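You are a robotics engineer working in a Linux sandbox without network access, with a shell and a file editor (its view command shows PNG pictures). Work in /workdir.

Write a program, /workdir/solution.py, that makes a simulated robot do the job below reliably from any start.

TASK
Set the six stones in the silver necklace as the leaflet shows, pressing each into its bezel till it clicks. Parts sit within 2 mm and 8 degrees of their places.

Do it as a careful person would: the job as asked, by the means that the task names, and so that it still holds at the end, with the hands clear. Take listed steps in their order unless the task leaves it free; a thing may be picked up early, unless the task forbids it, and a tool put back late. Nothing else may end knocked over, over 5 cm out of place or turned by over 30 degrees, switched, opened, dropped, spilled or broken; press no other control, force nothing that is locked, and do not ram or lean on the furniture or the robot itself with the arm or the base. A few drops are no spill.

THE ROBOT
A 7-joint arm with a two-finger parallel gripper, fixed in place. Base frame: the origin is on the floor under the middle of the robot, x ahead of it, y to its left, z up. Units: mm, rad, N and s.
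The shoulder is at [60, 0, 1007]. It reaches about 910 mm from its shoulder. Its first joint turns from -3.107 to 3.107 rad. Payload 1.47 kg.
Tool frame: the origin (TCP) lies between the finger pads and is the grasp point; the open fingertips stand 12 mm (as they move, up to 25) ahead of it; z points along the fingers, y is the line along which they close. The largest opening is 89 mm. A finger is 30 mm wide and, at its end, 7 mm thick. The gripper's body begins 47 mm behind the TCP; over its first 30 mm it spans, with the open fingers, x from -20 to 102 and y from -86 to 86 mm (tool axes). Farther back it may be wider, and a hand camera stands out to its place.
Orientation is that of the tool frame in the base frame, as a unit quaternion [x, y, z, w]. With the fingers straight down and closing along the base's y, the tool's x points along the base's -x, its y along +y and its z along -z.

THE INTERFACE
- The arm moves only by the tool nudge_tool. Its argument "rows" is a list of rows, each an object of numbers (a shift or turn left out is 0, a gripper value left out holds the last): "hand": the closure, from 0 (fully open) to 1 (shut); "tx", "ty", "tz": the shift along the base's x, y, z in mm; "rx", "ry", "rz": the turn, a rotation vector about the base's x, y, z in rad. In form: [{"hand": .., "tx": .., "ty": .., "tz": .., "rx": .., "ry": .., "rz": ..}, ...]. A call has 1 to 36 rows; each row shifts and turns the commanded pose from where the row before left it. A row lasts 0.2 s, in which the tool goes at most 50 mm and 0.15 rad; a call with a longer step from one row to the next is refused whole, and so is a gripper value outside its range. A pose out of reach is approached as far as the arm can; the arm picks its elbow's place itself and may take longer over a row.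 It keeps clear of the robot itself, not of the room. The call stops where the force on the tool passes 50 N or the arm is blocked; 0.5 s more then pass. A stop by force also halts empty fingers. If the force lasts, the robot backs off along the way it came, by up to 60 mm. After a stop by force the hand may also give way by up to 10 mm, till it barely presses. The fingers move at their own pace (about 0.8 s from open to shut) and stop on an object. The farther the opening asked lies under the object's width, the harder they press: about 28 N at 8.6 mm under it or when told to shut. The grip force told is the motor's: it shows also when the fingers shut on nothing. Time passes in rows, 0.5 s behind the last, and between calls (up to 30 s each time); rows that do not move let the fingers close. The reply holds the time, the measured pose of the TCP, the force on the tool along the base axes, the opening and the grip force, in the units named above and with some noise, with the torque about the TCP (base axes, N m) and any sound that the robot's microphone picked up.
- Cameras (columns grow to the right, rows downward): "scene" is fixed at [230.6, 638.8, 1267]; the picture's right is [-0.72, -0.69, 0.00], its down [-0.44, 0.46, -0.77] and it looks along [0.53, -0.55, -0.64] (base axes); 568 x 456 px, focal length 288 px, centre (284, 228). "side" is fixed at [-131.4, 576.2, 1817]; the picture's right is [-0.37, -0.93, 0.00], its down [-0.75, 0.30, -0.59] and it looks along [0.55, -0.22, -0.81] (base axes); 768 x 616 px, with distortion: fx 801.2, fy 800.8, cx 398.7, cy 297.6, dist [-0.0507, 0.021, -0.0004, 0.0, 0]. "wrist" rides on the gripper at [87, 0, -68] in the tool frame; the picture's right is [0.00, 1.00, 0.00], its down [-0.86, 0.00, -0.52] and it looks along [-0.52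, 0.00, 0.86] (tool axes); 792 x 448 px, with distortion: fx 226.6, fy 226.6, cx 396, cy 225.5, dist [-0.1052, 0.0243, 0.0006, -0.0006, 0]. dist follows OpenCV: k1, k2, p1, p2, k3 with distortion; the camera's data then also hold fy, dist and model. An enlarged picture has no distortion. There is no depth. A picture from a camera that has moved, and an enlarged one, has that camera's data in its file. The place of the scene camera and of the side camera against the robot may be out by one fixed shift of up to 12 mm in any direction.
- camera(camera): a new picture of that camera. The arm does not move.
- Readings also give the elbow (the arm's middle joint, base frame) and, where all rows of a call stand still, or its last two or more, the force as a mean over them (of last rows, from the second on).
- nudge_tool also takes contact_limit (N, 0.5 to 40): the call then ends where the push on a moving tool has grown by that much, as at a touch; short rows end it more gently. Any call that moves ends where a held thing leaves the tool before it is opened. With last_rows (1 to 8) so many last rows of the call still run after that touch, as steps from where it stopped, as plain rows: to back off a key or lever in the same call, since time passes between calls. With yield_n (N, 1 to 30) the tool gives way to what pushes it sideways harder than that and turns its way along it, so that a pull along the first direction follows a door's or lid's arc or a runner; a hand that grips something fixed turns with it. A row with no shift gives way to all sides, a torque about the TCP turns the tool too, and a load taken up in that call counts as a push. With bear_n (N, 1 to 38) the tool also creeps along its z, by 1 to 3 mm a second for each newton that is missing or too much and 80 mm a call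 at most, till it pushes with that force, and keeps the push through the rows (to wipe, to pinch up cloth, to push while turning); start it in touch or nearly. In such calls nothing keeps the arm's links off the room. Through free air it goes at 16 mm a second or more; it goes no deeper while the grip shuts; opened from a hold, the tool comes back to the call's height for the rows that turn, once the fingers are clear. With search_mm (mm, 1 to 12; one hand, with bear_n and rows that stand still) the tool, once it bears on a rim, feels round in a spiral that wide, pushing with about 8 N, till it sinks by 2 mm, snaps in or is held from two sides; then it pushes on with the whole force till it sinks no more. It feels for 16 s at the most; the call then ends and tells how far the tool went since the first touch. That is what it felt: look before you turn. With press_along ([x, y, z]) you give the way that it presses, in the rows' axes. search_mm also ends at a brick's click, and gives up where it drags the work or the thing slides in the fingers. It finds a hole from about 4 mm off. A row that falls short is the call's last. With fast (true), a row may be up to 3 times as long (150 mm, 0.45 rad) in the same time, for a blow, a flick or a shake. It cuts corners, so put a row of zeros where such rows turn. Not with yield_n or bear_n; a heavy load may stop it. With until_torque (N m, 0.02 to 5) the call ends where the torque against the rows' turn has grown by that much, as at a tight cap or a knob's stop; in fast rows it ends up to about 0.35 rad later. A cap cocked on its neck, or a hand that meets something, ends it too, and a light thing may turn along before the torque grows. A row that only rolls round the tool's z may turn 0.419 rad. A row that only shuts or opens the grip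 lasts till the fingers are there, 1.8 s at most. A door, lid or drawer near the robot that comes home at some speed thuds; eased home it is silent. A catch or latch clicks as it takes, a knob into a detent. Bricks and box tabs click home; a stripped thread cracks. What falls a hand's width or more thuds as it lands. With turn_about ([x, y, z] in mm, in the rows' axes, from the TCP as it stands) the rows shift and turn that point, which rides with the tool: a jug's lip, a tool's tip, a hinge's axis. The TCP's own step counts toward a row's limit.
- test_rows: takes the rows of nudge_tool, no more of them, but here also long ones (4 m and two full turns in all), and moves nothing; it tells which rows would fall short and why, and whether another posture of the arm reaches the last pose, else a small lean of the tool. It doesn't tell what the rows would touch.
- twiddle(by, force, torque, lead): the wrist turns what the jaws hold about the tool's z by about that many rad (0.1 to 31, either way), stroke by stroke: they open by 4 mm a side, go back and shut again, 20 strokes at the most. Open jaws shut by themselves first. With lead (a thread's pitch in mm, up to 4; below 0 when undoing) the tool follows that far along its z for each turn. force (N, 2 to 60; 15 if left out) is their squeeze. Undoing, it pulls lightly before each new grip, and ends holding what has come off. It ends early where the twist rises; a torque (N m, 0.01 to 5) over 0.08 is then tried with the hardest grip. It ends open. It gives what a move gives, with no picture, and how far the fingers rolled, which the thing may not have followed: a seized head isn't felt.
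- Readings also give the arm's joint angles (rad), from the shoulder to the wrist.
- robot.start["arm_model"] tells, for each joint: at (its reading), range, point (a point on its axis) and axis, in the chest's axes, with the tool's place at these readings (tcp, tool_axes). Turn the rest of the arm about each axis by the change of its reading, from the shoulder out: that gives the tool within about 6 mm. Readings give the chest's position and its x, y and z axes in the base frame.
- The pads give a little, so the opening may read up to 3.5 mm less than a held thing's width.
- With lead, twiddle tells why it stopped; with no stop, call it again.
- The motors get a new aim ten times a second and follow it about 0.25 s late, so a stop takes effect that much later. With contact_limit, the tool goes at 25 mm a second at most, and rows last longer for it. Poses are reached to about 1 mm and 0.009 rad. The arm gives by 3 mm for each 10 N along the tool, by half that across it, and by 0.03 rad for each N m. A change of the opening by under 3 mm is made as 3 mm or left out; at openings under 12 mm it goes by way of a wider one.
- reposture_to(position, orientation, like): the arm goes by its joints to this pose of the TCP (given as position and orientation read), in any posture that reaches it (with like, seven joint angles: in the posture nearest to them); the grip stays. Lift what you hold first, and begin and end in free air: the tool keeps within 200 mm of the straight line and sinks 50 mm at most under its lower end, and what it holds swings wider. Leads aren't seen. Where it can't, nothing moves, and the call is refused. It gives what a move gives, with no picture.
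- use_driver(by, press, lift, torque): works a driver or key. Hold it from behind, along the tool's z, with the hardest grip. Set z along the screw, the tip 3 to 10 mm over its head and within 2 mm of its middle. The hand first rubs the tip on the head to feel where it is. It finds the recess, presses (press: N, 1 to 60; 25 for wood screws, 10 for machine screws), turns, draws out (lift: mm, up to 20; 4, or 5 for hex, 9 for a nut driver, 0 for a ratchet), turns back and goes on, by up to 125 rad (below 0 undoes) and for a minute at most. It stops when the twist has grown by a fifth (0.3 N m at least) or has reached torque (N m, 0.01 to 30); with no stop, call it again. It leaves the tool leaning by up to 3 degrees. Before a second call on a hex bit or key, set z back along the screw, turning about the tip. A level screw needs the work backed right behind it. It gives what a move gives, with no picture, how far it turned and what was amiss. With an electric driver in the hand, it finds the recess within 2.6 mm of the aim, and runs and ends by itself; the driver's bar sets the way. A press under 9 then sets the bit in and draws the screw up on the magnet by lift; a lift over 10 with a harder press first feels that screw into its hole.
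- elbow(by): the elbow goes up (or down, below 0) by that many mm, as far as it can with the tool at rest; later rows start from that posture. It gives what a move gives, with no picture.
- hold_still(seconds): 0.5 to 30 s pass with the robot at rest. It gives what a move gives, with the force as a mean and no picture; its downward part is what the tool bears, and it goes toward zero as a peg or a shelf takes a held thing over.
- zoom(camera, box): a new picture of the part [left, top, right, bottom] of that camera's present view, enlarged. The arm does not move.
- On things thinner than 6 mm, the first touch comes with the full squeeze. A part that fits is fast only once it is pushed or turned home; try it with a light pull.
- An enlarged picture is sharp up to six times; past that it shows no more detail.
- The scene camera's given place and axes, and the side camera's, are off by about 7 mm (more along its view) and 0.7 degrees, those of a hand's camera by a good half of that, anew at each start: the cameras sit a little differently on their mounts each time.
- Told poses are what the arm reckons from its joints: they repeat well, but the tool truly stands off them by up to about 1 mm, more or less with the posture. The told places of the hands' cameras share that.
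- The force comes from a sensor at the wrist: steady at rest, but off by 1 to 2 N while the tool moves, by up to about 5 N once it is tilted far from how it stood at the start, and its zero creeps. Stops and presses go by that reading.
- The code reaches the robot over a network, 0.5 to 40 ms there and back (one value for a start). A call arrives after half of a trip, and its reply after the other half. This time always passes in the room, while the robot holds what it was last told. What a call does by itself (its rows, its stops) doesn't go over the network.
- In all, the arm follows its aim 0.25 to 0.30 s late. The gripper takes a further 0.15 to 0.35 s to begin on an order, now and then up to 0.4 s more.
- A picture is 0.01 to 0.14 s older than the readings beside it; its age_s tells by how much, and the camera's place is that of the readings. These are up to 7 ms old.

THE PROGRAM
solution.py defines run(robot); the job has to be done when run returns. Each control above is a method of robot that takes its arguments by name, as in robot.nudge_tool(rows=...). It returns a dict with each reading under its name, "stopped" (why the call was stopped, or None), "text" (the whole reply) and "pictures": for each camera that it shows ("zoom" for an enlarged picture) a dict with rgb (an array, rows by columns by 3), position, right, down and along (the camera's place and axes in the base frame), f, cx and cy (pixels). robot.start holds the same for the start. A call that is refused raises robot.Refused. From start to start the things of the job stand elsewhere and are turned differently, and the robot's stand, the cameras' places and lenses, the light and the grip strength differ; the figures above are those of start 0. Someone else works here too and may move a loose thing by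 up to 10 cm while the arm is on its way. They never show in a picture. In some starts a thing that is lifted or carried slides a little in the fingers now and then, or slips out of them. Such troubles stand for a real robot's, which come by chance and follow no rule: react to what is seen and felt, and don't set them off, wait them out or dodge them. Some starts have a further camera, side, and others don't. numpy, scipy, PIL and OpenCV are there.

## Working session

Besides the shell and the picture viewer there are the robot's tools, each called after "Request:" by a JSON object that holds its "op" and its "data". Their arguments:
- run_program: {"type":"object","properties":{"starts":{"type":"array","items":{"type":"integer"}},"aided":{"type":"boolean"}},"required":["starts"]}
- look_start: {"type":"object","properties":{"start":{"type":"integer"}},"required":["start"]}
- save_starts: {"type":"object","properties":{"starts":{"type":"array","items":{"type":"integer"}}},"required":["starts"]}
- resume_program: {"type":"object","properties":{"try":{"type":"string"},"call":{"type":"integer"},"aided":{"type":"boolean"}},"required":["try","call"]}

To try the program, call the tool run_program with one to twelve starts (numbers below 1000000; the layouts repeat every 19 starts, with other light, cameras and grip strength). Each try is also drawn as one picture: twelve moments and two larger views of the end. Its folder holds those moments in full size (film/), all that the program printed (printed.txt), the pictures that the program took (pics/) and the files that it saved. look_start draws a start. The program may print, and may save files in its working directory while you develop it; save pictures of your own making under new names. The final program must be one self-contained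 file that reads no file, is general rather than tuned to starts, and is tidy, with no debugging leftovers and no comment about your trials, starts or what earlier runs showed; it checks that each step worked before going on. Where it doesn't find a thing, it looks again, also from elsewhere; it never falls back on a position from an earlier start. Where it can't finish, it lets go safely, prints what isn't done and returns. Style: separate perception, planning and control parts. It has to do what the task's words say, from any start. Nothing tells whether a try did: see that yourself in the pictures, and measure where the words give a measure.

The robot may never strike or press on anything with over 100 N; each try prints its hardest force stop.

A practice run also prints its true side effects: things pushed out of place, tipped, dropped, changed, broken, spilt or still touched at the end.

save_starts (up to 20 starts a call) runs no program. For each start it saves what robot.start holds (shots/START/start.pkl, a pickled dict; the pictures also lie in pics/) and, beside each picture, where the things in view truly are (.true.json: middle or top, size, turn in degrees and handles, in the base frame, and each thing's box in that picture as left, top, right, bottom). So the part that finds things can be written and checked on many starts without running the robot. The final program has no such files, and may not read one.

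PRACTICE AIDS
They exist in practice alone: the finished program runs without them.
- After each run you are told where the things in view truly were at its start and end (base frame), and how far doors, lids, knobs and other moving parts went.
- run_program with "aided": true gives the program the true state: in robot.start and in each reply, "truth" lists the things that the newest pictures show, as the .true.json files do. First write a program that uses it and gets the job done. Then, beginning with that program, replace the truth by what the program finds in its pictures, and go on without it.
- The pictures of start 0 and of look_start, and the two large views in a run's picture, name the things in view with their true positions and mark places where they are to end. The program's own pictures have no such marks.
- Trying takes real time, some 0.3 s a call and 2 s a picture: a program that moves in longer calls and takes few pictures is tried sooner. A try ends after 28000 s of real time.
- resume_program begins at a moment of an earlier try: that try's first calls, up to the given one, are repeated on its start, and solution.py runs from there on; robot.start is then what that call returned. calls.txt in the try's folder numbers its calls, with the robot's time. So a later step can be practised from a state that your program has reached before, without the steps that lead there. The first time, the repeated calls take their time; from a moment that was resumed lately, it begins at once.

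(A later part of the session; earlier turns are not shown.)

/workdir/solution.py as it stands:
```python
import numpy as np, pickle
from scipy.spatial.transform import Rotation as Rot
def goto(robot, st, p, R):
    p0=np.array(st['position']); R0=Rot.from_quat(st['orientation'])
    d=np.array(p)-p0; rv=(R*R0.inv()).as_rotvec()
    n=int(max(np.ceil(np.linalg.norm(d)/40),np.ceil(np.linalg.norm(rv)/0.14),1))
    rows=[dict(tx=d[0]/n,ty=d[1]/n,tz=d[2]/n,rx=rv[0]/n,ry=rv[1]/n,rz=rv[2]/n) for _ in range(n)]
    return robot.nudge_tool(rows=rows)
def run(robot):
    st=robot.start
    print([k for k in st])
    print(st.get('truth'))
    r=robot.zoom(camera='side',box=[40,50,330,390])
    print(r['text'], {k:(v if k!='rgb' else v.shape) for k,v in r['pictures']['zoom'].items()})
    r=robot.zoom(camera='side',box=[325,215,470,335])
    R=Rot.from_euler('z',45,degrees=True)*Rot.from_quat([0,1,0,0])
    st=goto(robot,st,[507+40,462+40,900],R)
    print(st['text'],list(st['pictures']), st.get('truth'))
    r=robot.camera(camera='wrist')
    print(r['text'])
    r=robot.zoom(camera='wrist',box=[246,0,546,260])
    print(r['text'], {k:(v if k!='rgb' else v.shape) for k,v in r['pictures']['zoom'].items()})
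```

Request:
{"op": "run_program", "data": {"starts": [0], "aided": true}}

```text
start 0: the program ran to its end; ended at 6 s after 5 calls; force stops 0; side effects: none; picture: runs/003_start0/film.png
truly, at the start (base frame, mm): setting block middle [507.0, 462.0, 744.0], turned 68.0 degrees; blue oval stone middle [761.0, 320.0, 736.0], turned 120.0 degrees; red teardrop stone middle [656.0, 217.0, 746.0], turned 137.0 degrees; green square stone middle [668.0, 353.0, 746.0], turned -93.0 degrees; yellow round stone middle [532.0, 217.0, 738.0], turned -49.0 degrees; green square stone middle [618.0, 192.0, 746.0], turned -157.0 degrees; yellow round stone middle [598.0, 231.0, 746.0], turned 100.0 degrees; polish bottle middle [680.0, 127.0, 769.0], turned -45.0 degrees; rouge stick middle [729.0, 176.0, 762.0], turned -45.0 degrees; stone pad middle [653.0, 268.0, 735.0], turned -47.0 degrees
truly, at the end (base frame, mm): setting block middle [507.0, 462.0, 744.0], turned 68.0 degrees; blue oval stone middle [761.0, 320.0, 736.0], turned 120.0 degrees; red teardrop stone middle [656.0, 217.0, 746.0], turned 137.0 degrees; green square stone middle [668.0, 353.0, 746.0], turned -93.0 degrees; yellow round stone middle [532.0, 217.0, 738.0], turned -49.0 degrees; green square stone middle [618.0, 192.0, 746.0], turned -157.0 degrees; yellow round stone middle [598.0, 231.0, 746.0], turned 100.0 degrees; necklace leaflet middle [789.0, 562.0, 863.0], turned -46.0 degrees; pink flannel middle [411.0, 662.0, 749.0], its own corners [[420.0, 644.0, 731.0], [497.0, 620.0, 731.0], [484.0, 668.0, 749.0], [314.0, 650.0, 731.0]], 23% lying open; stone pad middle [653.0, 268.0, 735.0], turned -47.0 degrees; yellow duster middle [253.0, 482.0, 742.0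], its own corners [[292.0, 586.0, 739.0], [320.0, 519.0, 737.0], [243.0, 374.0, 731.0], [136.0, 461.0, 731.0]], 40% lying open; dusting brush middle [779.0, 226.0, 773.0], turned -45.0 degrees; rouge stick middle [729.0, 176.0, 762.0], turned -45.0 degrees; polish bottle middle [680.0, 127.0, 769.0], turned -45.0 degrees
e', 'centre': [761.0, 320.0, 736.0], 'size': [32.0, 23.0, 13.0], 'yaw': 120.0, 'tilt': 180, 'foot_top_z': [730.0, 743.0]}, {'name': 'red teardrop stone', 'centre': [656.0, 217.0, 746.0], 'size': [20.0, 27.0, 13.0], 'yaw': 137.0, 'tilt': 0, 'foot_top_z': [740.0, 753.0]}, {'name': 'green square stone', 'centre': [668.0, 353.0, 746.0], 'size': [22.0, 22.0, 13.0], 'yaw': -93.0, 'tilt': 0, 'foot_top_z': [740.0, 753.0]}, {'name': 'yellow round stone', 'centre': [532.0, 217.0, 738.0], 'size': [16.0, 16.0, 13.0], 'yaw': -49.0, 'tilt': 90, 'foot_top_z': [727.0, 749.0]}, {'name': 'green square stone', 'centre': [618.0, 192.0, 746.0], 'size': [22.0, 22.0, 13.0], 'yaw': -157.0, 'tilt': 0, 'foot_top_z': [740.0, 753.0]}, {'name': 'yellow round stone', 'centre': [598.0, 231.0, 746.0], 'size': [16.0, 16.0, 13.0], 'yaw': 100.0, 'tilt': 0, 'foot_top_z': [740.0, 753.0]}, {'name': 'necklace leaflet', 'centre': [789.0, 562.0, 863.0], 'size': [420.0, 193.0, 265.0], 'yaw': -46.0, 'tilt': 0, 'foot_top_z': [730.0, 995.0]}, {'name': 'pink flannel', 'centre': [411.0, 662.0, 749.0], 'corners': [[305.0, 664.0, 746.0], [430.0, 591.0, 744.0], [493.0, 644.0, 731.0], [342.0, 709.0, 738.0]], 'top_z': 799.0, 'own_corners': [[420.0, 644.0, 731.0], [497.0, 620.0, 731.0], [484.0, 668.0, 749.0], [314.0, 650.0, 731.0]], 'lies_open': 0.23}, {'name': 'stone pad', 'centre': [653.0, 268.0, 735.0], 'size': [115.0, 170.0, 10.0], 'yaw': -47.0, 'tilt': 0, 'foot_top_z': [730.0, 740.0]}, {'name': 'yellow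 duster', 'centre': [253.0, 482.0, 742.0], 'corners': [[275.0, 358.0, 731.0], [320.0, 519.0, 737.0], [292.0, 586.0, 739.0], [136.0, 461.0, 731.0]], 'top_z': 782.0, 'own_corners': [[292.0, 586.0, 739.0], [320.0, 519.0, 737.0], [243.0, 374.0, 731.0], [136.0, 461.0, 731.0]], 'lies_open': 0.4}, {'name': 'dusting brush', 'centre': [779.0, 226.0, 773.0], 'size': [27.0, 27.0, 86.0], 'yaw': -45.0, 'tilt': 0, 'foot_top_z': [730.0, 816.0]}, {'name': 'rouge stick', 'centre': [729.0, 176.0, 762.0], 'size': [22.0, 22.0, 64.0], 'yaw': -45.0, 'tilt': 0, 'foot_top_z': [730.0, 794.0]}, {'name': 'polish bottle', 'centre': [680.0, 127.0, 769.0], 'size': [32.0, 32.0, 78.0], 'yaw': -45.0, 'tilt': 0, 'foot_top_z': [730.0, 808.0]}]
taken
1.54 times; it has an f, cx and cy of its own {'position': array([485.9, 439.8, 968.7]), 'right': array([-0.706 ,  0.7083,  0.0015]), 'down': array([0.6074, 0.6042, 0.5158]), 'along': array([ 0.3644,  0.365 , -0.8568]), 'f': 348.4, 'cx': 395.2, 'cy': 391.3, 'age_s': 0.048, 'rgb': (447, 792, 3)}
```

```bash
cd /workdir; ls -R runs/003_start0; cat runs/003_start0/calls.txt; cut -c1-700 runs/003_start0/printed.txt; cat runs/003_start0/pics/*zoom*.json
```

```text
runs/003_start0:
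calls.txt
film
film.png
pics
printed.txt
solution.py

runs/003_start0/film:
00_0s.png
01_0s.png
02_0s.png
03_6s.png
04_6s.png
05_6s.png
06_6s.png
07_6s.png
08_6s.png
09_6s.png
10_6s.png
11_6s.png

runs/003_start0/pics:
000_scene.json
000_scene.png
000_side.json
000_side.png
000_wrist.json
000_wrist.png
001_zoom.json
001_zoom.png
002_zoom.json
002_zoom.png
005_wrist.json
005_wrist.png
006_zoom.json
006_zoom.png
1 0.1 s zoom
2 0.1 s zoom
3 5.7 s nudge_tool
4 5.7 s camera
5 5.8 s zoom
['stopped', 'text', 'time_s', 'position', 'orientation', 'wrist_force', 'torque', 'gripper_width', 'grip_force', 'joint angles', 'elbow', 'chest position', 'chest axes', 'truth', 'pictures', 'arm_model']
[{'name': 'setting block', 'centre': [507.0, 462.0, 744.0], 'size': [190.0, 160.0, 28.0], 'yaw': 68.0, 'tilt': 0, 'foot_top_z': [730.0, 758.0]}, {'name': 'blue oval stone', 'centre': [761.0, 320.0, 736.0], 'size': [32.0, 23.0, 13.0], 'yaw': 120.0, 'tilt': 180, 'foot_top_z': [730.0, 743.0]}, {'name': 'red teardrop stone', 'centre': [656.0, 217.0, 746.0], 'size': [20.0, 27.0, 13.0], 'yaw': 137.0, 'tilt': 0, 'foot_top_z': [740.0, 753.0]}, {'name': 'green square stone', 'centre': [668.0, 353.0, 746.0], 'size': [22.0, 22.0, 13.0], 'yaw': -93.0, 'tilt': 0, 'foot_top_z': [740.0, 753.0]}, {'name': 'yellow round stone', 'centre': [532.0, 217.0, 738.0], 'size': [16.0, 16.0, 13.0], 'yaw': -49.0, 'tilt'
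1.78 times; it has an f, cx and cy of its own {'position': array([-131.4,  576.2, 1817. ]), 'right': array([-0.3668, -0.9303,  0.    ]), 'down': array([-0.7499,  0.2957, -0.5917]), 'along': array([ 0.5505, -0.217 , -0.8061]), 'f': 1429.4, 'cx': 728.2, 'cy': 447.5, 'age_s': 0.032, 'rgb': (614, 768, 3)}
time_s: 5.7
position: [547.4, 501.6, 900.7]
orientation: [-0.382, 0.924, 0.0, -0.001]
wrist_force: [-0.4, 0.2, 0.0]
torque: [-0.02, -0.06, -0.01]
gripper_width: 88.8
grip_force: 0.1
joint angles: [0.658, 1.009, 0.361, 0.737, -0.304, 1.433, -3.025]
elbow: [265.0, 181.7, 1121.9]
joints allow a turn about the tool's z of: [6.283, 0.0]
chest position: [0.1, -0.0, 1007.0]
chest axes: [[1.0, 0.0, 0.0], [0.0, 1.0, 0.0], [0.0, 0.0, 1.0]] [] [{'name': 'setting block', 'centre': [507.0, 462.0, 744.0], 'size': [190.0, 160.0, 28.0], 'yaw': 68.0, 'tilt': 0, 'foot_top_z': [730.0, 758.0]}, {'name': 'blue oval stone', 'centre': [761.0, 320.0, 736.0], 'size': [32.0, 23.0, 13.0], 'yaw': 120.0, 'tilt': 180, 'foot_top_z': [730.0, 743.0]}, {'name': 'red teardrop stone', 'centre': [656.0, 217.0, 746.0], 'size': [20.0, 27.0, 13.0], 'yaw': 137.0, 'tilt': 0, 'foot_top_z': [740.0, 753.0]}, {'name': 'green square stone', 'centre': [668.0, 353.0, 746.0], 'size': [22.0, 22.0, 13.0], 'yaw': -93.0, 'tilt': 0, 'foot_top_z': [740.0, 753.0]}, {'name': 'yellow round stone', 'centre': [532
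taken
1.54 times; it has an f, cx and cy of its own {'position': array([485.9, 439.8, 968.7]), 'right': array([-0.706 ,  0.7083,  0.0015]), 'down': array([0.6074, 0.6042, 0.5158]), 'along': array([ 0.3644,  0.365 , -0.8568]), 'f': 348.4, 'cx': 395.2, 'cy': 391.3, 'age_s': 0.048, 'rgb': (447, 792, 3)}
{"position": [-131.4, 576.2, 1817.0], "right": [-0.3668, -0.9303, 0.0], "down": [-0.7499, 0.2957, -0.5917], "along": [0.5505, -0.217, -0.8061], "f": 1429.4, "cx": 728.2, "cy": 447.5, "age_s": 0.032}{"position": [-131.4, 576.2, 1817.0], "right": [-0.3668, -0.9303, 0.0], "down": [-0.7499, 0.2957, -0.5917], "along": [0.5505, -0.217, -0.8061], "f": 4098.9, "cx": 390.0, "cy": 422.9, "age_s": 0.082}{"position": [485.9, 439.8, 968.7], "right": [-0.706, 0.7083, 0.0015], "down": [0.6074, 0.6042, 0.5158], "along": [0.3644, 0.365, -0.8568], "f": 348.4, "cx": 395.2, "cy": 391.3, "age_s": 0.048}
```

View /workdir/runs/003_start0/pics/001_zoom.png

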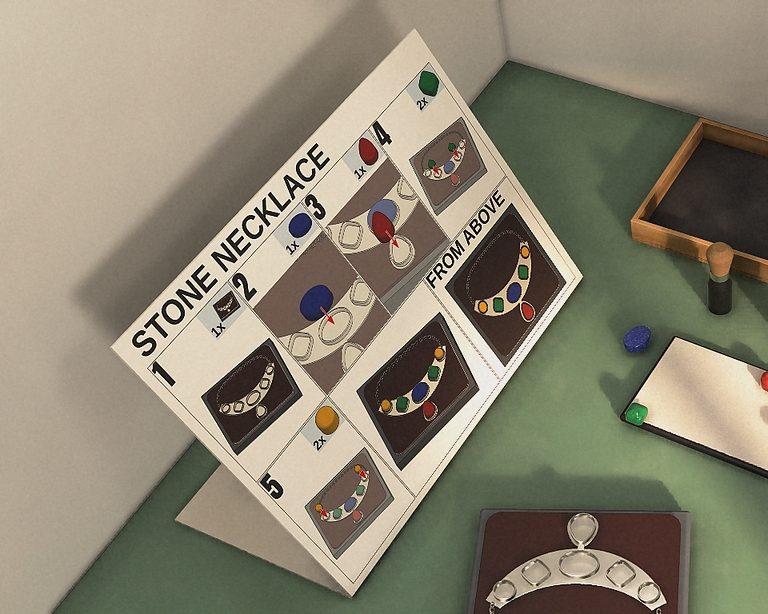

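View /workdir/runs/003_start0/pics/002_zoom.png

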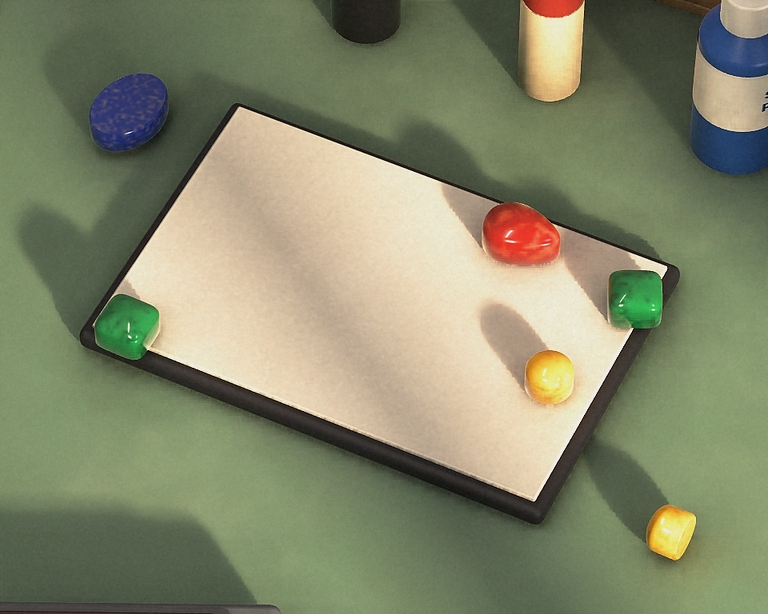

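View /workdir/runs/003_start0/pics/006_zoom.png

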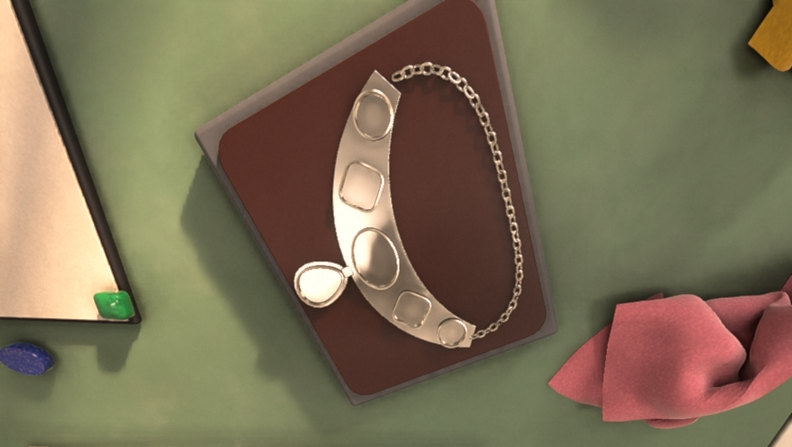

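```bash
cd /workdir; mkdir -p v; python3 -c "
import cv2,numpy as np
ims=[cv2.resize(cv2.imread(f'shots/{s}/pics/000_scene.png'),(355,285),interpolation=cv2.INTER_AREA) for s in range(19)]
ims.append(ims[0]*0)
cv2.imwrite('v/m.png',np.vstack([np.hstack(ims[i*5:i*5+5]) for i in range(4)]))
import json
for s in range(19):
    j=json.load(open(f'shots/{s}/pics/000_scene.json'));w=json.load(open(f'shots/{s}/pics/000_wrist.json'))
    print(s,j['position'],j['along'],j['f'],'dist' in j,w['f'],w['cx'],w['cy'],w['dist'][:2])
"
```

```text
0 [230.6, 638.8, 1267.0] [0.5295, -0.5535, -0.6428] 287.6 False 226.6 396.0 225.5 [-0.1052, 0.0243]
1 [62.0, 636.5, 1271.0] [0.5943, -0.6695, -0.4456] 283.8 False 226.6 396.0 225.5 [-0.1052, 0.0243]
2 [396.1, 637.1, 1265.0] [-0.1944, -0.6369, -0.7461] 249.6 False 226.6 396.0 225.5 [-0.1052, 0.0243]
3 [224.2, 642.0, 1262.0] [0.2124, -0.3971, -0.8929] 213.1 False 226.6 396.0 225.5 [-0.1052, 0.0243]
4 [219.5, 632.9, 1269.4] [-0.0222, -0.8482, -0.5293] 283.0 False 226.6 396.0 225.5 [-0.1052, 0.0243]
5 [212.8, 641.6, 1263.2] [-0.3585, -0.4197, -0.8339] 221.6 False 226.6 396.0 225.5 [-0.1052, 0.0243]
6 [233.0, 637.7, 1430.8] [0.6446, -0.6114, -0.459] 267.3 False 226.6 396.0 225.5 [-0.1052, 0.0243]
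7 [233.7, 639.5, 1429.6] [0.6796, -0.5199, -0.5175] 275.4 False 226.6 396.0 225.5 [-0.1052, 0.0243]
8 [63.5, 640.1, 1268.8] [0.6717, -0.4926, -0.5534] 266.8 False 226.6 396.0 225.5 [-0.1052, 0.0243]
9 [62.4, 491.1, 1266.9] [0.6167, -0.4416, -0.6516] 242.6 False 226.6 396.0 225.5 [-0.1052, 0.0243]
10 [224.8, 488.1, 1264.5] [0.2393, -0.593, -0.7689] 224.7 False 226.6 396.0 225.5 [-0.1052, 0.0243]
11 [63.8, 642.1, 1267.7] [0.687, -0.3936, -0.6108] 236.2 False 226.6 396.0 225.5 [-0.1052, 0.0243]
12 [228.9, 639.0, 1265.6] [0.4433, -0.5466, -0.7105] 219.8 False 226.6 396.0 225.5 [-0.1052, 0.0243]
13 [223.7, -480.5, 1276.3] [0.1842, 0.9657, -0.1828] 238.4 False 226.6 396.0 225.5 [-0.1052, 0.0243]
14 [63.0, -485.9, 1433.9] [0.644, 0.7031, -0.3016] 293.6 False 226.6 396.0 225.5 [-0.1052, 0.0243]
15 [51.8, 496.4, 1420.3] [0.086, -0.1767, -0.9805] 263.2 False 226.6 396.0 225.5 [-0.1052, 0.0243]
16 [59.0, 486.3, 1428.2] [0.4458, -0.6784, -0.584] 261.1 False 226.6 396.0 225.5 [-0.1052, 0.0243]
17 [63.2, 641.9, 1267.1] [0.6567, -0.406, -0.6356] 242.2 False 226.6 396.0 225.5 [-0.1052, 0.0243]
18 [396.3, 642.6, 1261.6] [-0.1799, -0.3672, -0.9126] 213.2 False 226.6 396.0 225.5 [-0.1052, 0.0243]
```

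View /workdir/v/m.png

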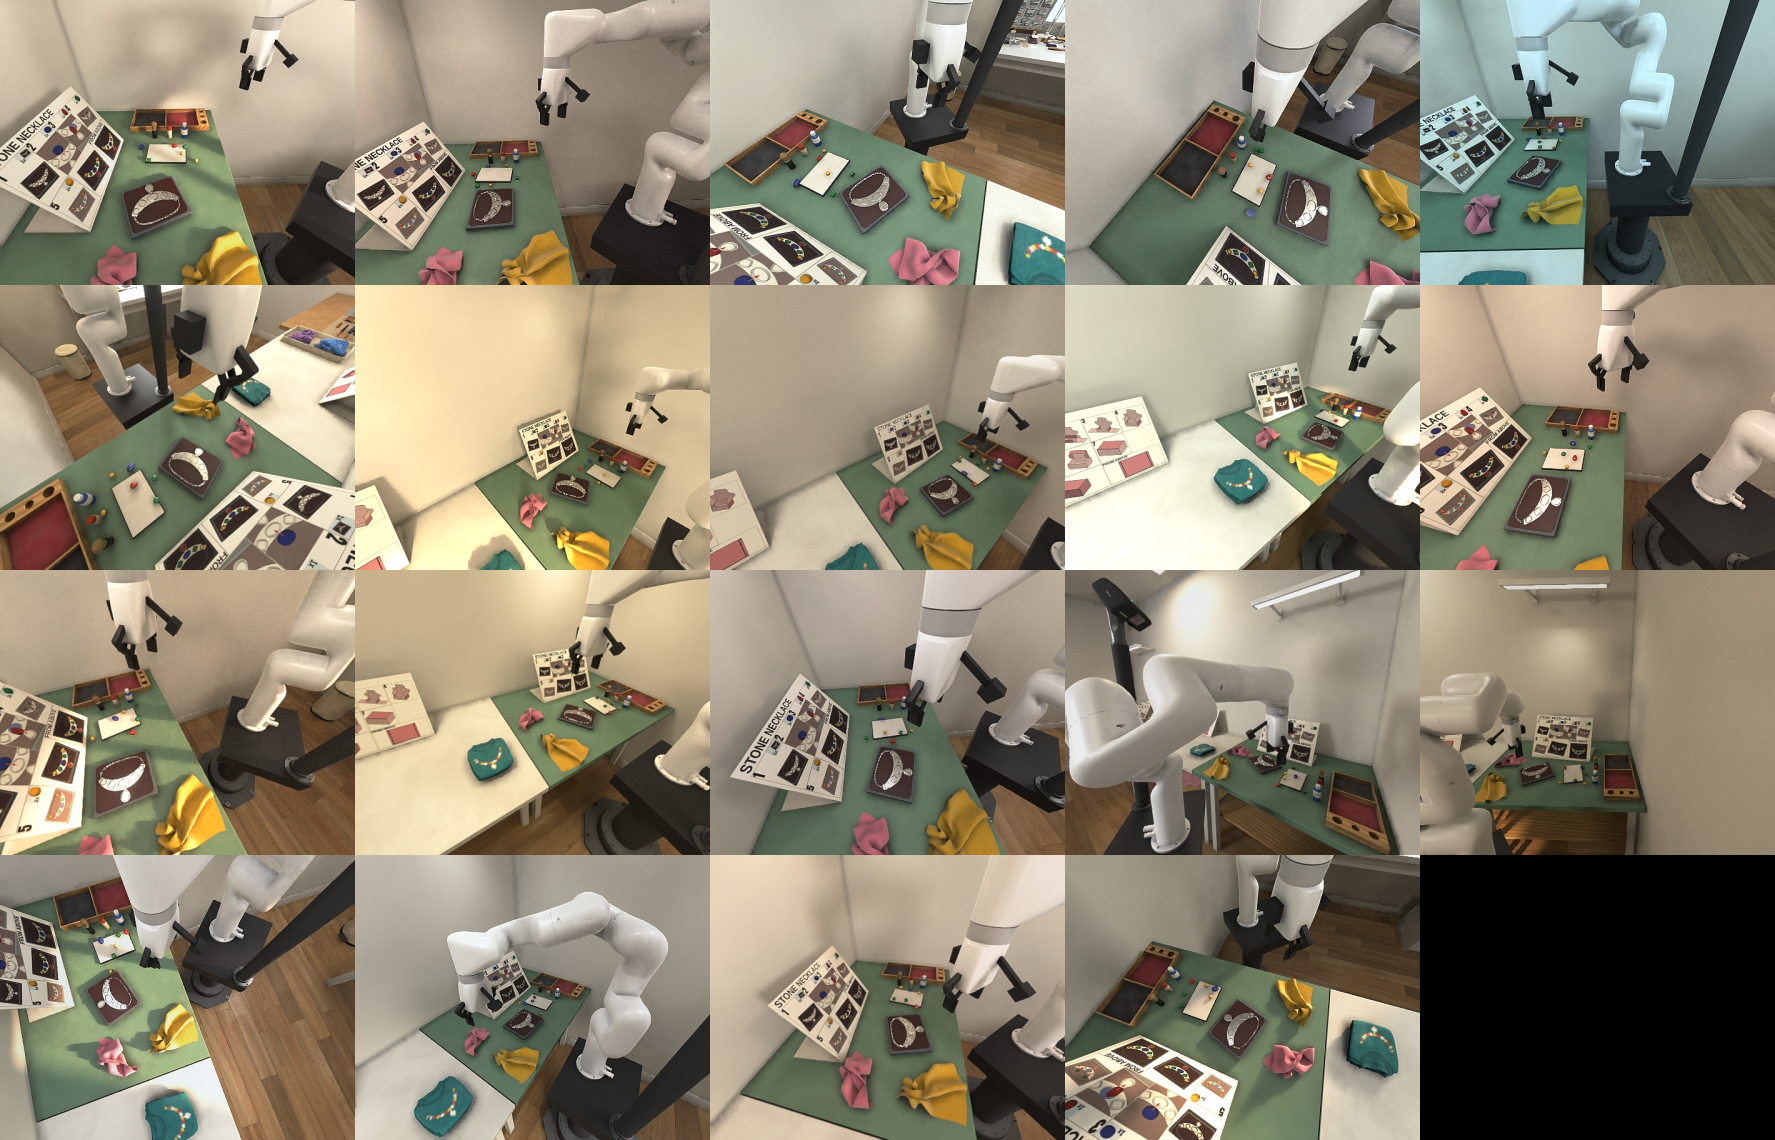

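```bash
cd /workdir; cat > xbase.py <<'E'
import numpy as np, pickle, cv2, time
from scipy.spatial.transform import Rotation as Rot
def tool_R(az, pitch=0.0):
    """az: direction (deg) of the tool's x (camera side); pitch>0 lifts the camera side."""
    a=np.radians(az); p=np.radians(pitch)
    u=np.array([np.cos(a),np.sin(a),0]); k=np.array([0,0,1.])
    x=np.cos(p)*u+np.sin(p)*k; z=np.sin(p)*u-np.cos(p)*k
    return np.column_stack([x,np.cross(z,x),z])
def hand(w): return float(np.clip(1-w/88.8,0,1))
class X:
    def __init__(s,robot):
        s.r=robot; s.st=robot.start; s.log=[]
        s.am=robot.start.get('arm_model')
    @property
    def p(s): return np.array(s.st['position'])
    @property
    def R(s): return Rot.from_quat(s.st['orientation']).as_matrix()
    def show(s,tag=''):
        t=s.st
        print(tag,'t',t['time_s'],'p',t['position'],'q',t['orientation'],'F',t['wrist_force'],'w',t['gripper_width'],t['grip_force'],'j',t['joint angles'],'stop',t['stopped'],[l for l in t['text'].split('\n') if l.split(':')[0] not in('time_s','position','orientation','wrist_force','torque','gripper_width','grip_force','joint angles','elbow','chest position','chest axes') and not l.startswith('joints allow')])
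    def goto(s,p,R=None,step=40,rstep=0.14,h=None,**kw):
        d=np.array(p)-s.p; rv=np.zeros(3) if R is None else Rot.from_matrix(R@s.R.T).as_rotvec()
        n=int(max(np.ceil(np.linalg.norm(d)/step),np.ceil(np.linalg.norm(rv)/rstep),1))
        row=dict(tx=d[0]/n,ty=d[1]/n,tz=d[2]/n,rx=rv[0]/n,ry=rv[1]/n,rz=rv[2]/n)
        if h is not None: row['hand']=h
        while n>0:
            s.st=s.r.nudge_tool(rows=[row]*min(n,36),**kw); n-=36
            if s.st['stopped']: break
        return s.st
    def grip(s,h):
        s.st=s.r.nudge_tool(rows=[dict(hand=h)]); return s.st
    def repost(s,p,R,like=None):
        kw={} if like is None else dict(like=list(like))
        s.st=s.r.reposture_to(position=list(map(float,p)),orientation=list(Rot.from_matrix(R).as_quat()),**kw)
    def project(s,P):
        C=s.p+s.R@np.array([87,0,-68.]); v=s.R.T@(np.array(P)-C)
        x=v[1]; y=-0.8555*v[0]-0.5179*v[2]; z=-0.5179*v[0]+0.8555*v[2]
        x/=z;y/=z;r2=x*x+y*y;k=1-0.1052*r2+0.0243*r2*r2
        return 396+226.6*x*k,225.5+226.6*y*k,z
    def zoom_at(s,P,half,tag):
        u,v,z=s.project(P); hh=max(half*226.6/z,30); hw=hh
        box=[int(max(u-hw,0)),int(max(v-hh,0)),int(min(u+hw,792)),int(min(v+hh,448))]
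        r=s.r.zoom(camera='wrist',box=box)
        s.keep(r['pictures']['zoom'],tag,box=box,truth=r.get('truth')); return r
    def keep(s,pic,tag,**kw):
        s.log.append(dict(pic,tag=tag,tp=s.p,tq=s.st['orientation'],j=s.st['joint angles'],w=s.st['gripper_width'],**kw))
    def shot(s,tag,cam='wrist'):
        r=s.r.camera(camera=cam); s.keep(r['pictures'][cam],tag,truth=r.get('truth')); return r
    def fixed_zoom(s,cam,P,half,tag):
        c=s.r.start['pictures'][cam] if cam in s.r.start.get('pictures',{}) else s.r.camera(camera=cam)['pictures'][cam]
        v=np.array(P)-c['position']; z=v@c['along']; x=v@c['right']/z; y=v@c['down']/z
        k=1+(c['dist'][0]*(x*x+y*y) if 'dist' in c else 0)
        u=c['cx']+c['f']*x*k; w=c['cy']+c['f']*y*k; hh=half*c['f']/z
        H,W=c['rgb'].shape[:2]
        r=s.r.zoom(camera=cam,box=[int(max(u-hh,0)),int(max(w-hh,0)),int(min(u+hh,W)),int(min(w+hh,H))])
        s.keep(r['pictures']['zoom'],tag); return r
    def save(s): pickle.dump(s.log,open('log.pkl','wb'))
E
cat > e1.py <<'E'
def run(robot):
    x=X(robot); T=robot.start['truth']
    x.show('start')
    x.repost([420,340,900],tool_R(40),like=[0.75,0.2,0,1.2,0,1.0,0]); x.show('repost')
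    print(x.st['text'])
    B=np.array([357,487,760.])
    for az in (45,135,-45):
        u=np.array([np.cos(np.radians(az)),np.sin(np.radians(az)),0])
        for back in (0,70):
            x.goto(B+u*(back-87)+[0,0,90],tool_R(az)); x.show('blk')
            x.zoom_at(B,110,f'block')
    stones=dict(blue=[535,286,746],green=[446,325,746],red=[455,198,746],yellow=[463,281,746])
    for az in (45,135,-45):
        u=np.array([np.cos(np.radians(az)),np.sin(np.radians(az)),0])
        x.goto([470,280,870],tool_R(az))
        for n,P in stones.items():
            P=np.array(P,float)
            for back in (0,170):
                x.goto(P+u*(back-87)+[0,0,100],tool_R(az)); x.show(n)
                x.zoom_at(P,22,n)
    x.save()
E
cat xbase.py e1.py > solution.py
```

```text
(no output)
```

Request:
{"op": "run_program", "data": {"starts": [15], "aided": true}}

```text
start 15: the program ran to its end; ended at 68 s after 64 calls; force stops 0; side effects: none; picture: runs/004_start15/film.png
truly, at the start (base frame, mm): setting block middle [357.0, 487.0, 744.0], turned 152.0 degrees; blue oval stone middle [535.0, 286.0, 746.0], turned -53.0 degrees; red teardrop stone middle [455.0, 198.0, 746.0], turned -148.0 degrees; green square stone middle [446.0, 325.0, 746.0], turned 5.0 degrees; yellow round stone middle [463.0, 281.0, 746.0], turned -170.0 degrees; green square stone middle [478.0, 230.0, 746.0], turned -48.0 degrees; yellow round stone middle [426.0, 395.0, 736.0], turned 172.0 degrees; yellow duster middle [76.0, 517.0, 742.0], its own corners [[115.0, 621.0, 739.0], [143.0, 554.0, 737.0], [66.0, 409.0, 731.0], [-40.0, 496.0, 731.0]], 40% lying open; stone pad middle [474.0, 283.0, 735.0], turned -41.0 degrees; polish bottle middle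 [503.0, 162.0, 769.0], turned -45.0 degrees
truly, at the end (base frame, mm): setting block middle [357.0, 487.0, 744.0], turned 152.0 degrees; blue oval stone middle [535.0, 286.0, 746.0], turned -53.0 degrees; red teardrop stone middle [455.0, 198.0, 746.0], turned -148.0 degrees; green square stone middle [446.0, 325.0, 746.0], turned 5.0 degrees; yellow round stone middle [463.0, 281.0, 746.0], turned -170.0 degrees; green square stone middle [478.0, 230.0, 746.0], turned -48.0 degrees; yellow round stone middle [426.0, 395.0, 736.0], turned 172.0 degrees; rouge stick middle [552.0, 211.0, 762.0], turned -45.0 degrees; polish bottle middle [503.0, 162.0, 769.0], turned -45.0 degrees; dusting brush middle [602.0, 261.0, 773.0], turned -45.0 degrees; stone pad middle [474.0, 283.0, 735.0], turned -41.0 degrees; care kit tray middle [648.0, 114.0, 744.0], turned -45.0 degrees; necklace leaflet middle [708.0, 517.0, 863.0], turned -43.0 degrees
 0.03, 1.714, -0.009, 0.929, -1.958] stop None []
blue t 37.6 p [476.0, 343.4, 846.1] q [0.384, 0.923, -0.003, 0.001] F [0.4, 0.2, -0.2] w 88.8 0.1 j [0.586, 0.375, 0.115, 1.916, -0.061, 0.857, -1.62] stop None []
green t 38.8 p [506.8, 264.6, 846.2] q [0.383, 0.924, 0.001, -0.001] F [-0.4, 0.0, -0.1] w 88.8 0.1 j [0.452, 0.314, 0.087, 2.009, -0.03, 0.822, -1.801] stop None []
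green t 40.5 p [388.6, 382.1, 846.7] q [0.384, 0.924, -0.001, 0.002] F [-0.1, -0.4, 0.0] w 88.8 0.1 j [0.668, 0.272, 0.202, 2.072, -0.082, 0.806, -1.435] stop None []
red t 42.7 p [516.6, 136.8, 845.7] q [0.382, 0.924, 0.0, 0.0] F [0.0, 0.3, 0.1] w 88.8 0.1 j [0.271, 0.19, 0.021, 2.183, -0.007, 0.77, -2.061] stop None []
red t 44.3 p [395.8, 257.2, 846.3] q [0.383, 0.924, 0.0, 0.001] F [-0.4, 0.1, 0.0] w 88.8 0.1 j [0.466, 0.031, 0.188, 2.386, -0.012, 0.724, -1.693] stop None []
yellow t 45.7 p [525.1, 219.2, 845.7] q [0.382, 0.924, -0.001, -0.001] F [0.2, 0.3, 0.0] w 88.8 0.1 j [0.419, 0.298, 0.021, 2.028, -0.007, 0.817, -1.913] stop None []
yellow t 47.3 p [404.0, 340.2, 846.9] q [0.383, 0.924, 0.0, 0.001] F [0.0, 0.0, 0.4] w 88.8 0.2 j [0.632, 0.211, 0.154, 2.154, -0.049, 0.78, -1.541] stop None []
blue t 53.5 p [473.9, 347.8, 846.4] q [0.923, -0.385, -0.002, 0.0] F [0.0, 0.0, 0.5] w 88.8 0.1 j [0.873, 0.38, -0.19, 1.913, 0.099, 0.857, 1.421] stop None []
blue t 55.9 p [593.6, 227.7, 845.6] q [0.925, -0.38, 0.002, -0.001] F [0.0, 0.3, -0.2] w 88.8 0.0 j [0.613, 0.506, -0.243, 1.735, 0.145, 0.916, 1.091] stop None []
green t 57.9 p [384.6, 386.2, 846.4] q [0.923, -0.385, 0.0, 0.002] F [0.6, -0.3, 0.4] w 88.8 0.0 j [0.988, 0.272, -0.12, 2.066, 0.042, 0.806, 1.634] stop None []
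green t 59.6 p [504.5, 267.0, 846.0] q [0.924, -0.381, 0.0, -0.004] F [0.0, 0.1, 0.3] w 88.8 0.1 j [0.737, 0.312, -0.209, 2.018, 0.096, 0.813, 1.253] stop None []
red t 61.0 p [392.8, 259.3, 845.9] q [0.924, -0.383, 0.001, 0.001] F [-0.2, 0.3, 0.3] w 88.8 0.1 j [0.831, 0.031, -0.168, 2.388, 0.003, 0.726, 1.445] stop None []
red t 62.9 p [513.8, 139.0, 846.4] q [0.924, -0.382, -0.001, 0.001] F [-0.1, -0.2, -0.1] w 88.8 0.0 j [0.661, 0.199, -0.372, 2.185, 0.103, 0.777, 1.005] stop None []
yellow t 65.5 p [402.6, 340.8, 845.0] q [0.924, -0.382, -0.002, 0.001] F [0.0, -0.1, 0.4] w 88.8 0.0 j [0.941, 0.215, -0.162, 2.154, 0.054, 0.78, 1.527] stop None []
yellow t 67.9 p [520.7, 224.4, 845.7] q [0.923, -0.385, 0.001, -0.003] F [0.0, 0.1, 0.1] w 88.8 0.1 j [0.698, 0.3, -0.258, 2.04, 0.108, 0.808, 1.168] stop None []
```

```bash
cd /workdir; head -32 runs/004_start15/printed.txt | cut -c1-220; cat > mont.py <<'E'
import pickle,sys,cv2,numpy as np
def montage(ims,cols,size,out):
    t=[]
    for im in ims:
        h,w=im.shape[:2]; s=min(size[0]/w,size[1]/h)
        r=cv2.resize(im,(int(w*s),int(h*s)),interpolation=cv2.INTER_AREA); c=np.zeros((size[1],size[0],3),np.uint8); c[:r.shape[0],:r.shape[1]]=r; t.append(c)
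    while len(t)%cols: t.append(t[0]*0)
    cv2.imwrite(out,np.vstack([np.hstack(t[i:i+cols]) for i in range(0,len(t),cols)])[...,::-1])
E
python3 -c "
from mont import *
L=pickle.load(open('runs/004_start15/log.pkl','rb'))
print([(l['tag'],l['rgb'].shape[:2],l['f']) for l in L[:9]])
S=[l['rgb'][:,172:620] for n in ('blue','green','red','yellow') for l in L if l['tag']==n]
montage(S,6,(260,260),'v/m.png')
"
```

```text
start t 0.0 p [178.8, 322.0, 1020.9] q [0.0, 1.0, 0.001, 0.001] F [0.0, 0.0, 0.0] w 88.8 0.0 j [1.236, -0.461, -0.014, 2.327, -0.007, 1.274, -1.916] stop None []
repost t 3.0 p [419.8, 339.9, 899.9] q [0.939, 0.343, 0.0, -0.001] F [-0.7, 0.0, 0.0] w 88.8 0.1 j [0.819, 0.157, -0.065, 2.051, 0.016, 0.934, 0.045] stop None []
time_s: 3.0
position: [419.8, 339.9, 899.9]
orientation: [0.939, 0.343, 0.0, -0.001]
wrist_force: [-0.7, 0.0, 0.0]
torque: [0.0, -0.1, 0.0]
gripper_width: 88.8
grip_force: 0.1
joint angles: [0.819, 0.157, -0.065, 2.051, 0.016, 0.934, 0.045]
elbow: [129.0, 69.1, 1288.0]
chest position: [-0.1, -0.0, 1007.1]
chest axes: [[1.0, 0.0, 0.0], [0.0, 1.0, 0.0], [0.0, 0.0, 1.0]]
blk t 4.4 p [295.6, 425.3, 850.3] q [0.924, 0.382, -0.002, 0.003] F [0.1, 0.1, 0.0] w 88.8 0.1 j [0.988, 0.213, 0.079, 2.136, -0.026, 0.799, 0.3] stop None []
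blk t 5.5 p [345.4, 475.7, 850.1] q [0.924, 0.382, 0.001, -0.002] F [-0.1, 0.0, -0.2] w 88.8 0.1 j [0.915, 0.41, 0.127, 1.854, -0.063, 0.878, 0.288] stop None []
blk t 8.5 p [417.5, 425.4, 850.1] q [0.379, 0.925, 0.003, 0.0] F [-0.7, 0.1, 0.4] w 88.8 0.1 j [0.548, 0.435, 0.361, 1.848, -0.19, 0.887, -1.363] stop None []
blk t 9.5 p [369.6, 473.7, 849.3] q [0.387, 0.922, -0.004, 0.0] F [-0.3, -0.4, -0.2] w 88.8 0.1 j [0.661, 0.482, 0.38, 1.782, -0.218, 0.927, -1.213] stop None []
blk t 14.7 p [297.3, 549.8, 850.0] q [0.924, -0.382, -0.001, 0.001] F [0.1, -0.3, 0.0] w 88.8 0.1 j [1.278, 0.555, -0.14, 1.627, 0.093, 0.969, 1.89] stop None []
blk t 15.8 p [342.9, 499.5, 849.2] q [0.925, -0.38, -0.001, 0.002] F [-0.6, 0.1, 0.1] w 88.8 0.0 j [1.196, 0.478, -0.162, 1.752, 0.094, 0.922, 1.773] stop None []
blue t 19.7 p [473.7, 225.4, 845.8] q [0.924, 0.384, -0.001, 0.0] F [-0.3, 0.3, 0.2] w 88.8 0.1 j [0.611, 0.176, -0.115, 2.203, 0.028, 0.766, -0.309] stop None []
blue t 21.3 p [593.7, 344.1, 845.8] q [0.924, 0.383, -0.002, 0.002] F [0.4, 0.3, 0.4] w 88.8 0.1 j [0.654, 0.688, -0.112, 1.421, 0.079, 1.044, -0.258] stop None []
green t 23.2 p [383.6, 263.1, 846.1] q [0.924, 0.383, 0.003, 0.001] F [-0.4, 0.0, 0.2] w 88.8 0.0 j [0.761, 0.014, -0.077, 2.41, -0.003, 0.714, -0.101] stop None []
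green t 24.8 p [505.9, 384.3, 845.7] q [0.924, 0.383, -0.003, -0.003] F [0.4, 0.3, 0.3] w 88.8 0.1 j [0.777, 0.525, -0.079, 1.684, 0.058, 0.937, -0.112] stop None []
red t 26.8 p [392.1, 136.0, 845.8] q [0.924, 0.383, 0.001, 0.002] F [0.0, -0.1, 0.1] w 88.8 0.1 j [0.585, -0.173, -0.199, 2.611, -0.056, 0.7, -0.353] stop None []
red t 28.6 p [513.9, 257.2, 845.6] q [0.924, 0.383, -0.002, 0.003] F [-0.4, -0.1, 0.3] w 88.8 0.0 j [0.632, 0.325, -0.122, 1.995, 0.047, 0.829, -0.302] stop None []
yellow t 29.9 p [401.5, 219.0, 846.4] q [0.924, 0.382, 0.002, -0.003] F [-0.3, -0.1, 0.1] w 88.8 0.1 j [0.665, -0.023, -0.096, 2.45, 0.003, 0.71, -0.218] stop None []
yellow t 31.5 p [522.0, 339.7, 845.5] q [0.924, 0.382, 0.0, -0.002] F [-0.3, 0.5, 0.2] w 88.8 0.1 j [0.733, 0.476, -0.117, 1.765, 0.073, 0.904, -0.199] stop None []
blue t 35.9 p [596.7, 225.5, 846.0] q [0.381, 0.925, 0.001, -0.004] F [-0.4, 0.5, 0.0] w 88.8 0.0 j [0.37, 0.504, 0.03, 1.714, -0.009, 0.929, -1.958] stop None []
blue t 37.6 p [476.0, 343.4, 846.1] q [0.384, 0.923, -0.003, 0.001] F [0.4, 0.2, -0.2] w 88.8 0.1 j [0.586, 0.375, 0.115, 1.916, -0.061, 0.857, -1.62] stop None []
green t 38.8 p [506.8, 264.6, 846.2] q [0.383, 0.924, 0.001, -0.001] F [-0.4, 0.0, -0.1] w 88.8 0.1 j [0.452, 0.314, 0.087, 2.009, -0.03, 0.822, -1.801] stop None []
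green t 40.5 p [388.6, 382.1, 846.7] q [0.384, 0.924, -0.001, 0.002] F [-0.1, -0.4, 0.0] w 88.8 0.1 j [0.668, 0.272, 0.202, 2.072, -0.082, 0.806, -1.435] stop None []
red t 42.7 p [516.6, 136.8, 845.7] q [0.382, 0.924, 0.0, 0.0] F [0.0, 0.3, 0.1] w 88.8 0.1 j [0.271, 0.19, 0.021, 2.183, -0.007, 0.77, -2.061] stop None []
[('block', (447, 792), 326.0), ('block', (447, 792), 320.2), ('block', (447, 792), 324.8), ('block', (447, 792), 316.2), ('block', (447, 792), 325.8), ('block', (447, 792), 315.4), ('blue', (447, 792), 1310.1), ('blue', (447, 792), 1649.5), ('green', (447, 792), 1288.1)]
```

View /workdir/v/m.png

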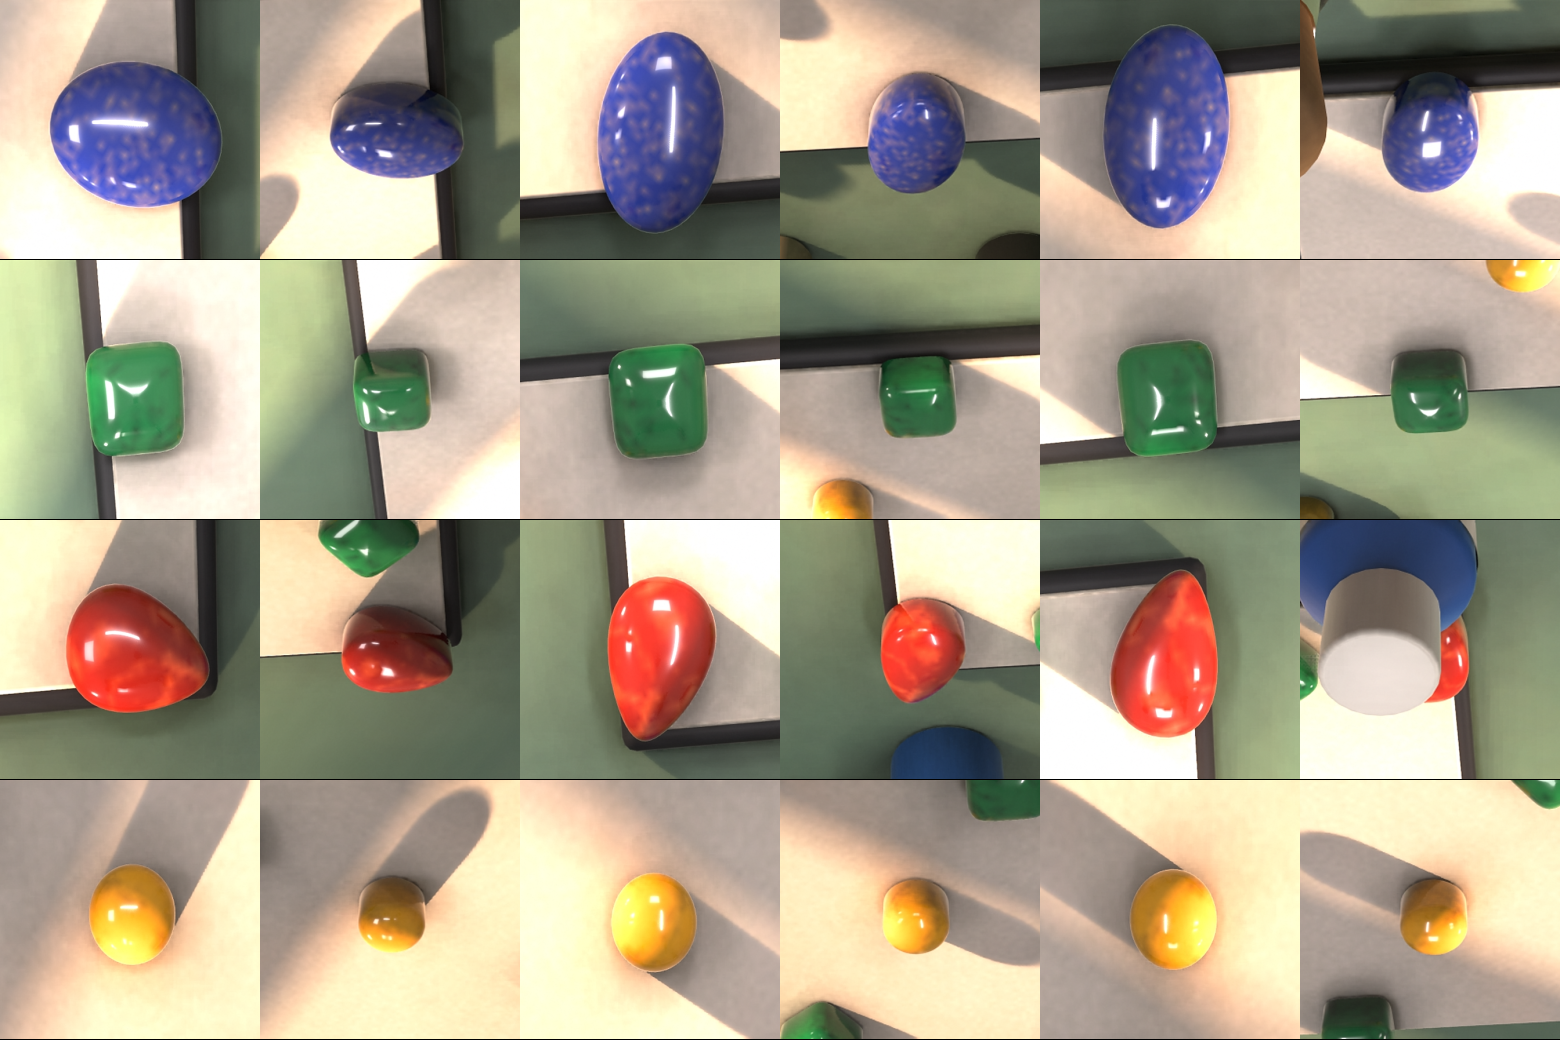

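```bash
cd /workdir; python3 -c "
from mont import *
L=pickle.load(open('runs/004_start15/log.pkl','rb'))
montage([l['rgb'][:,100:700] for l in L[:6]],3,(600,447),'v/m.png')
"
```

```text
(no output)
```

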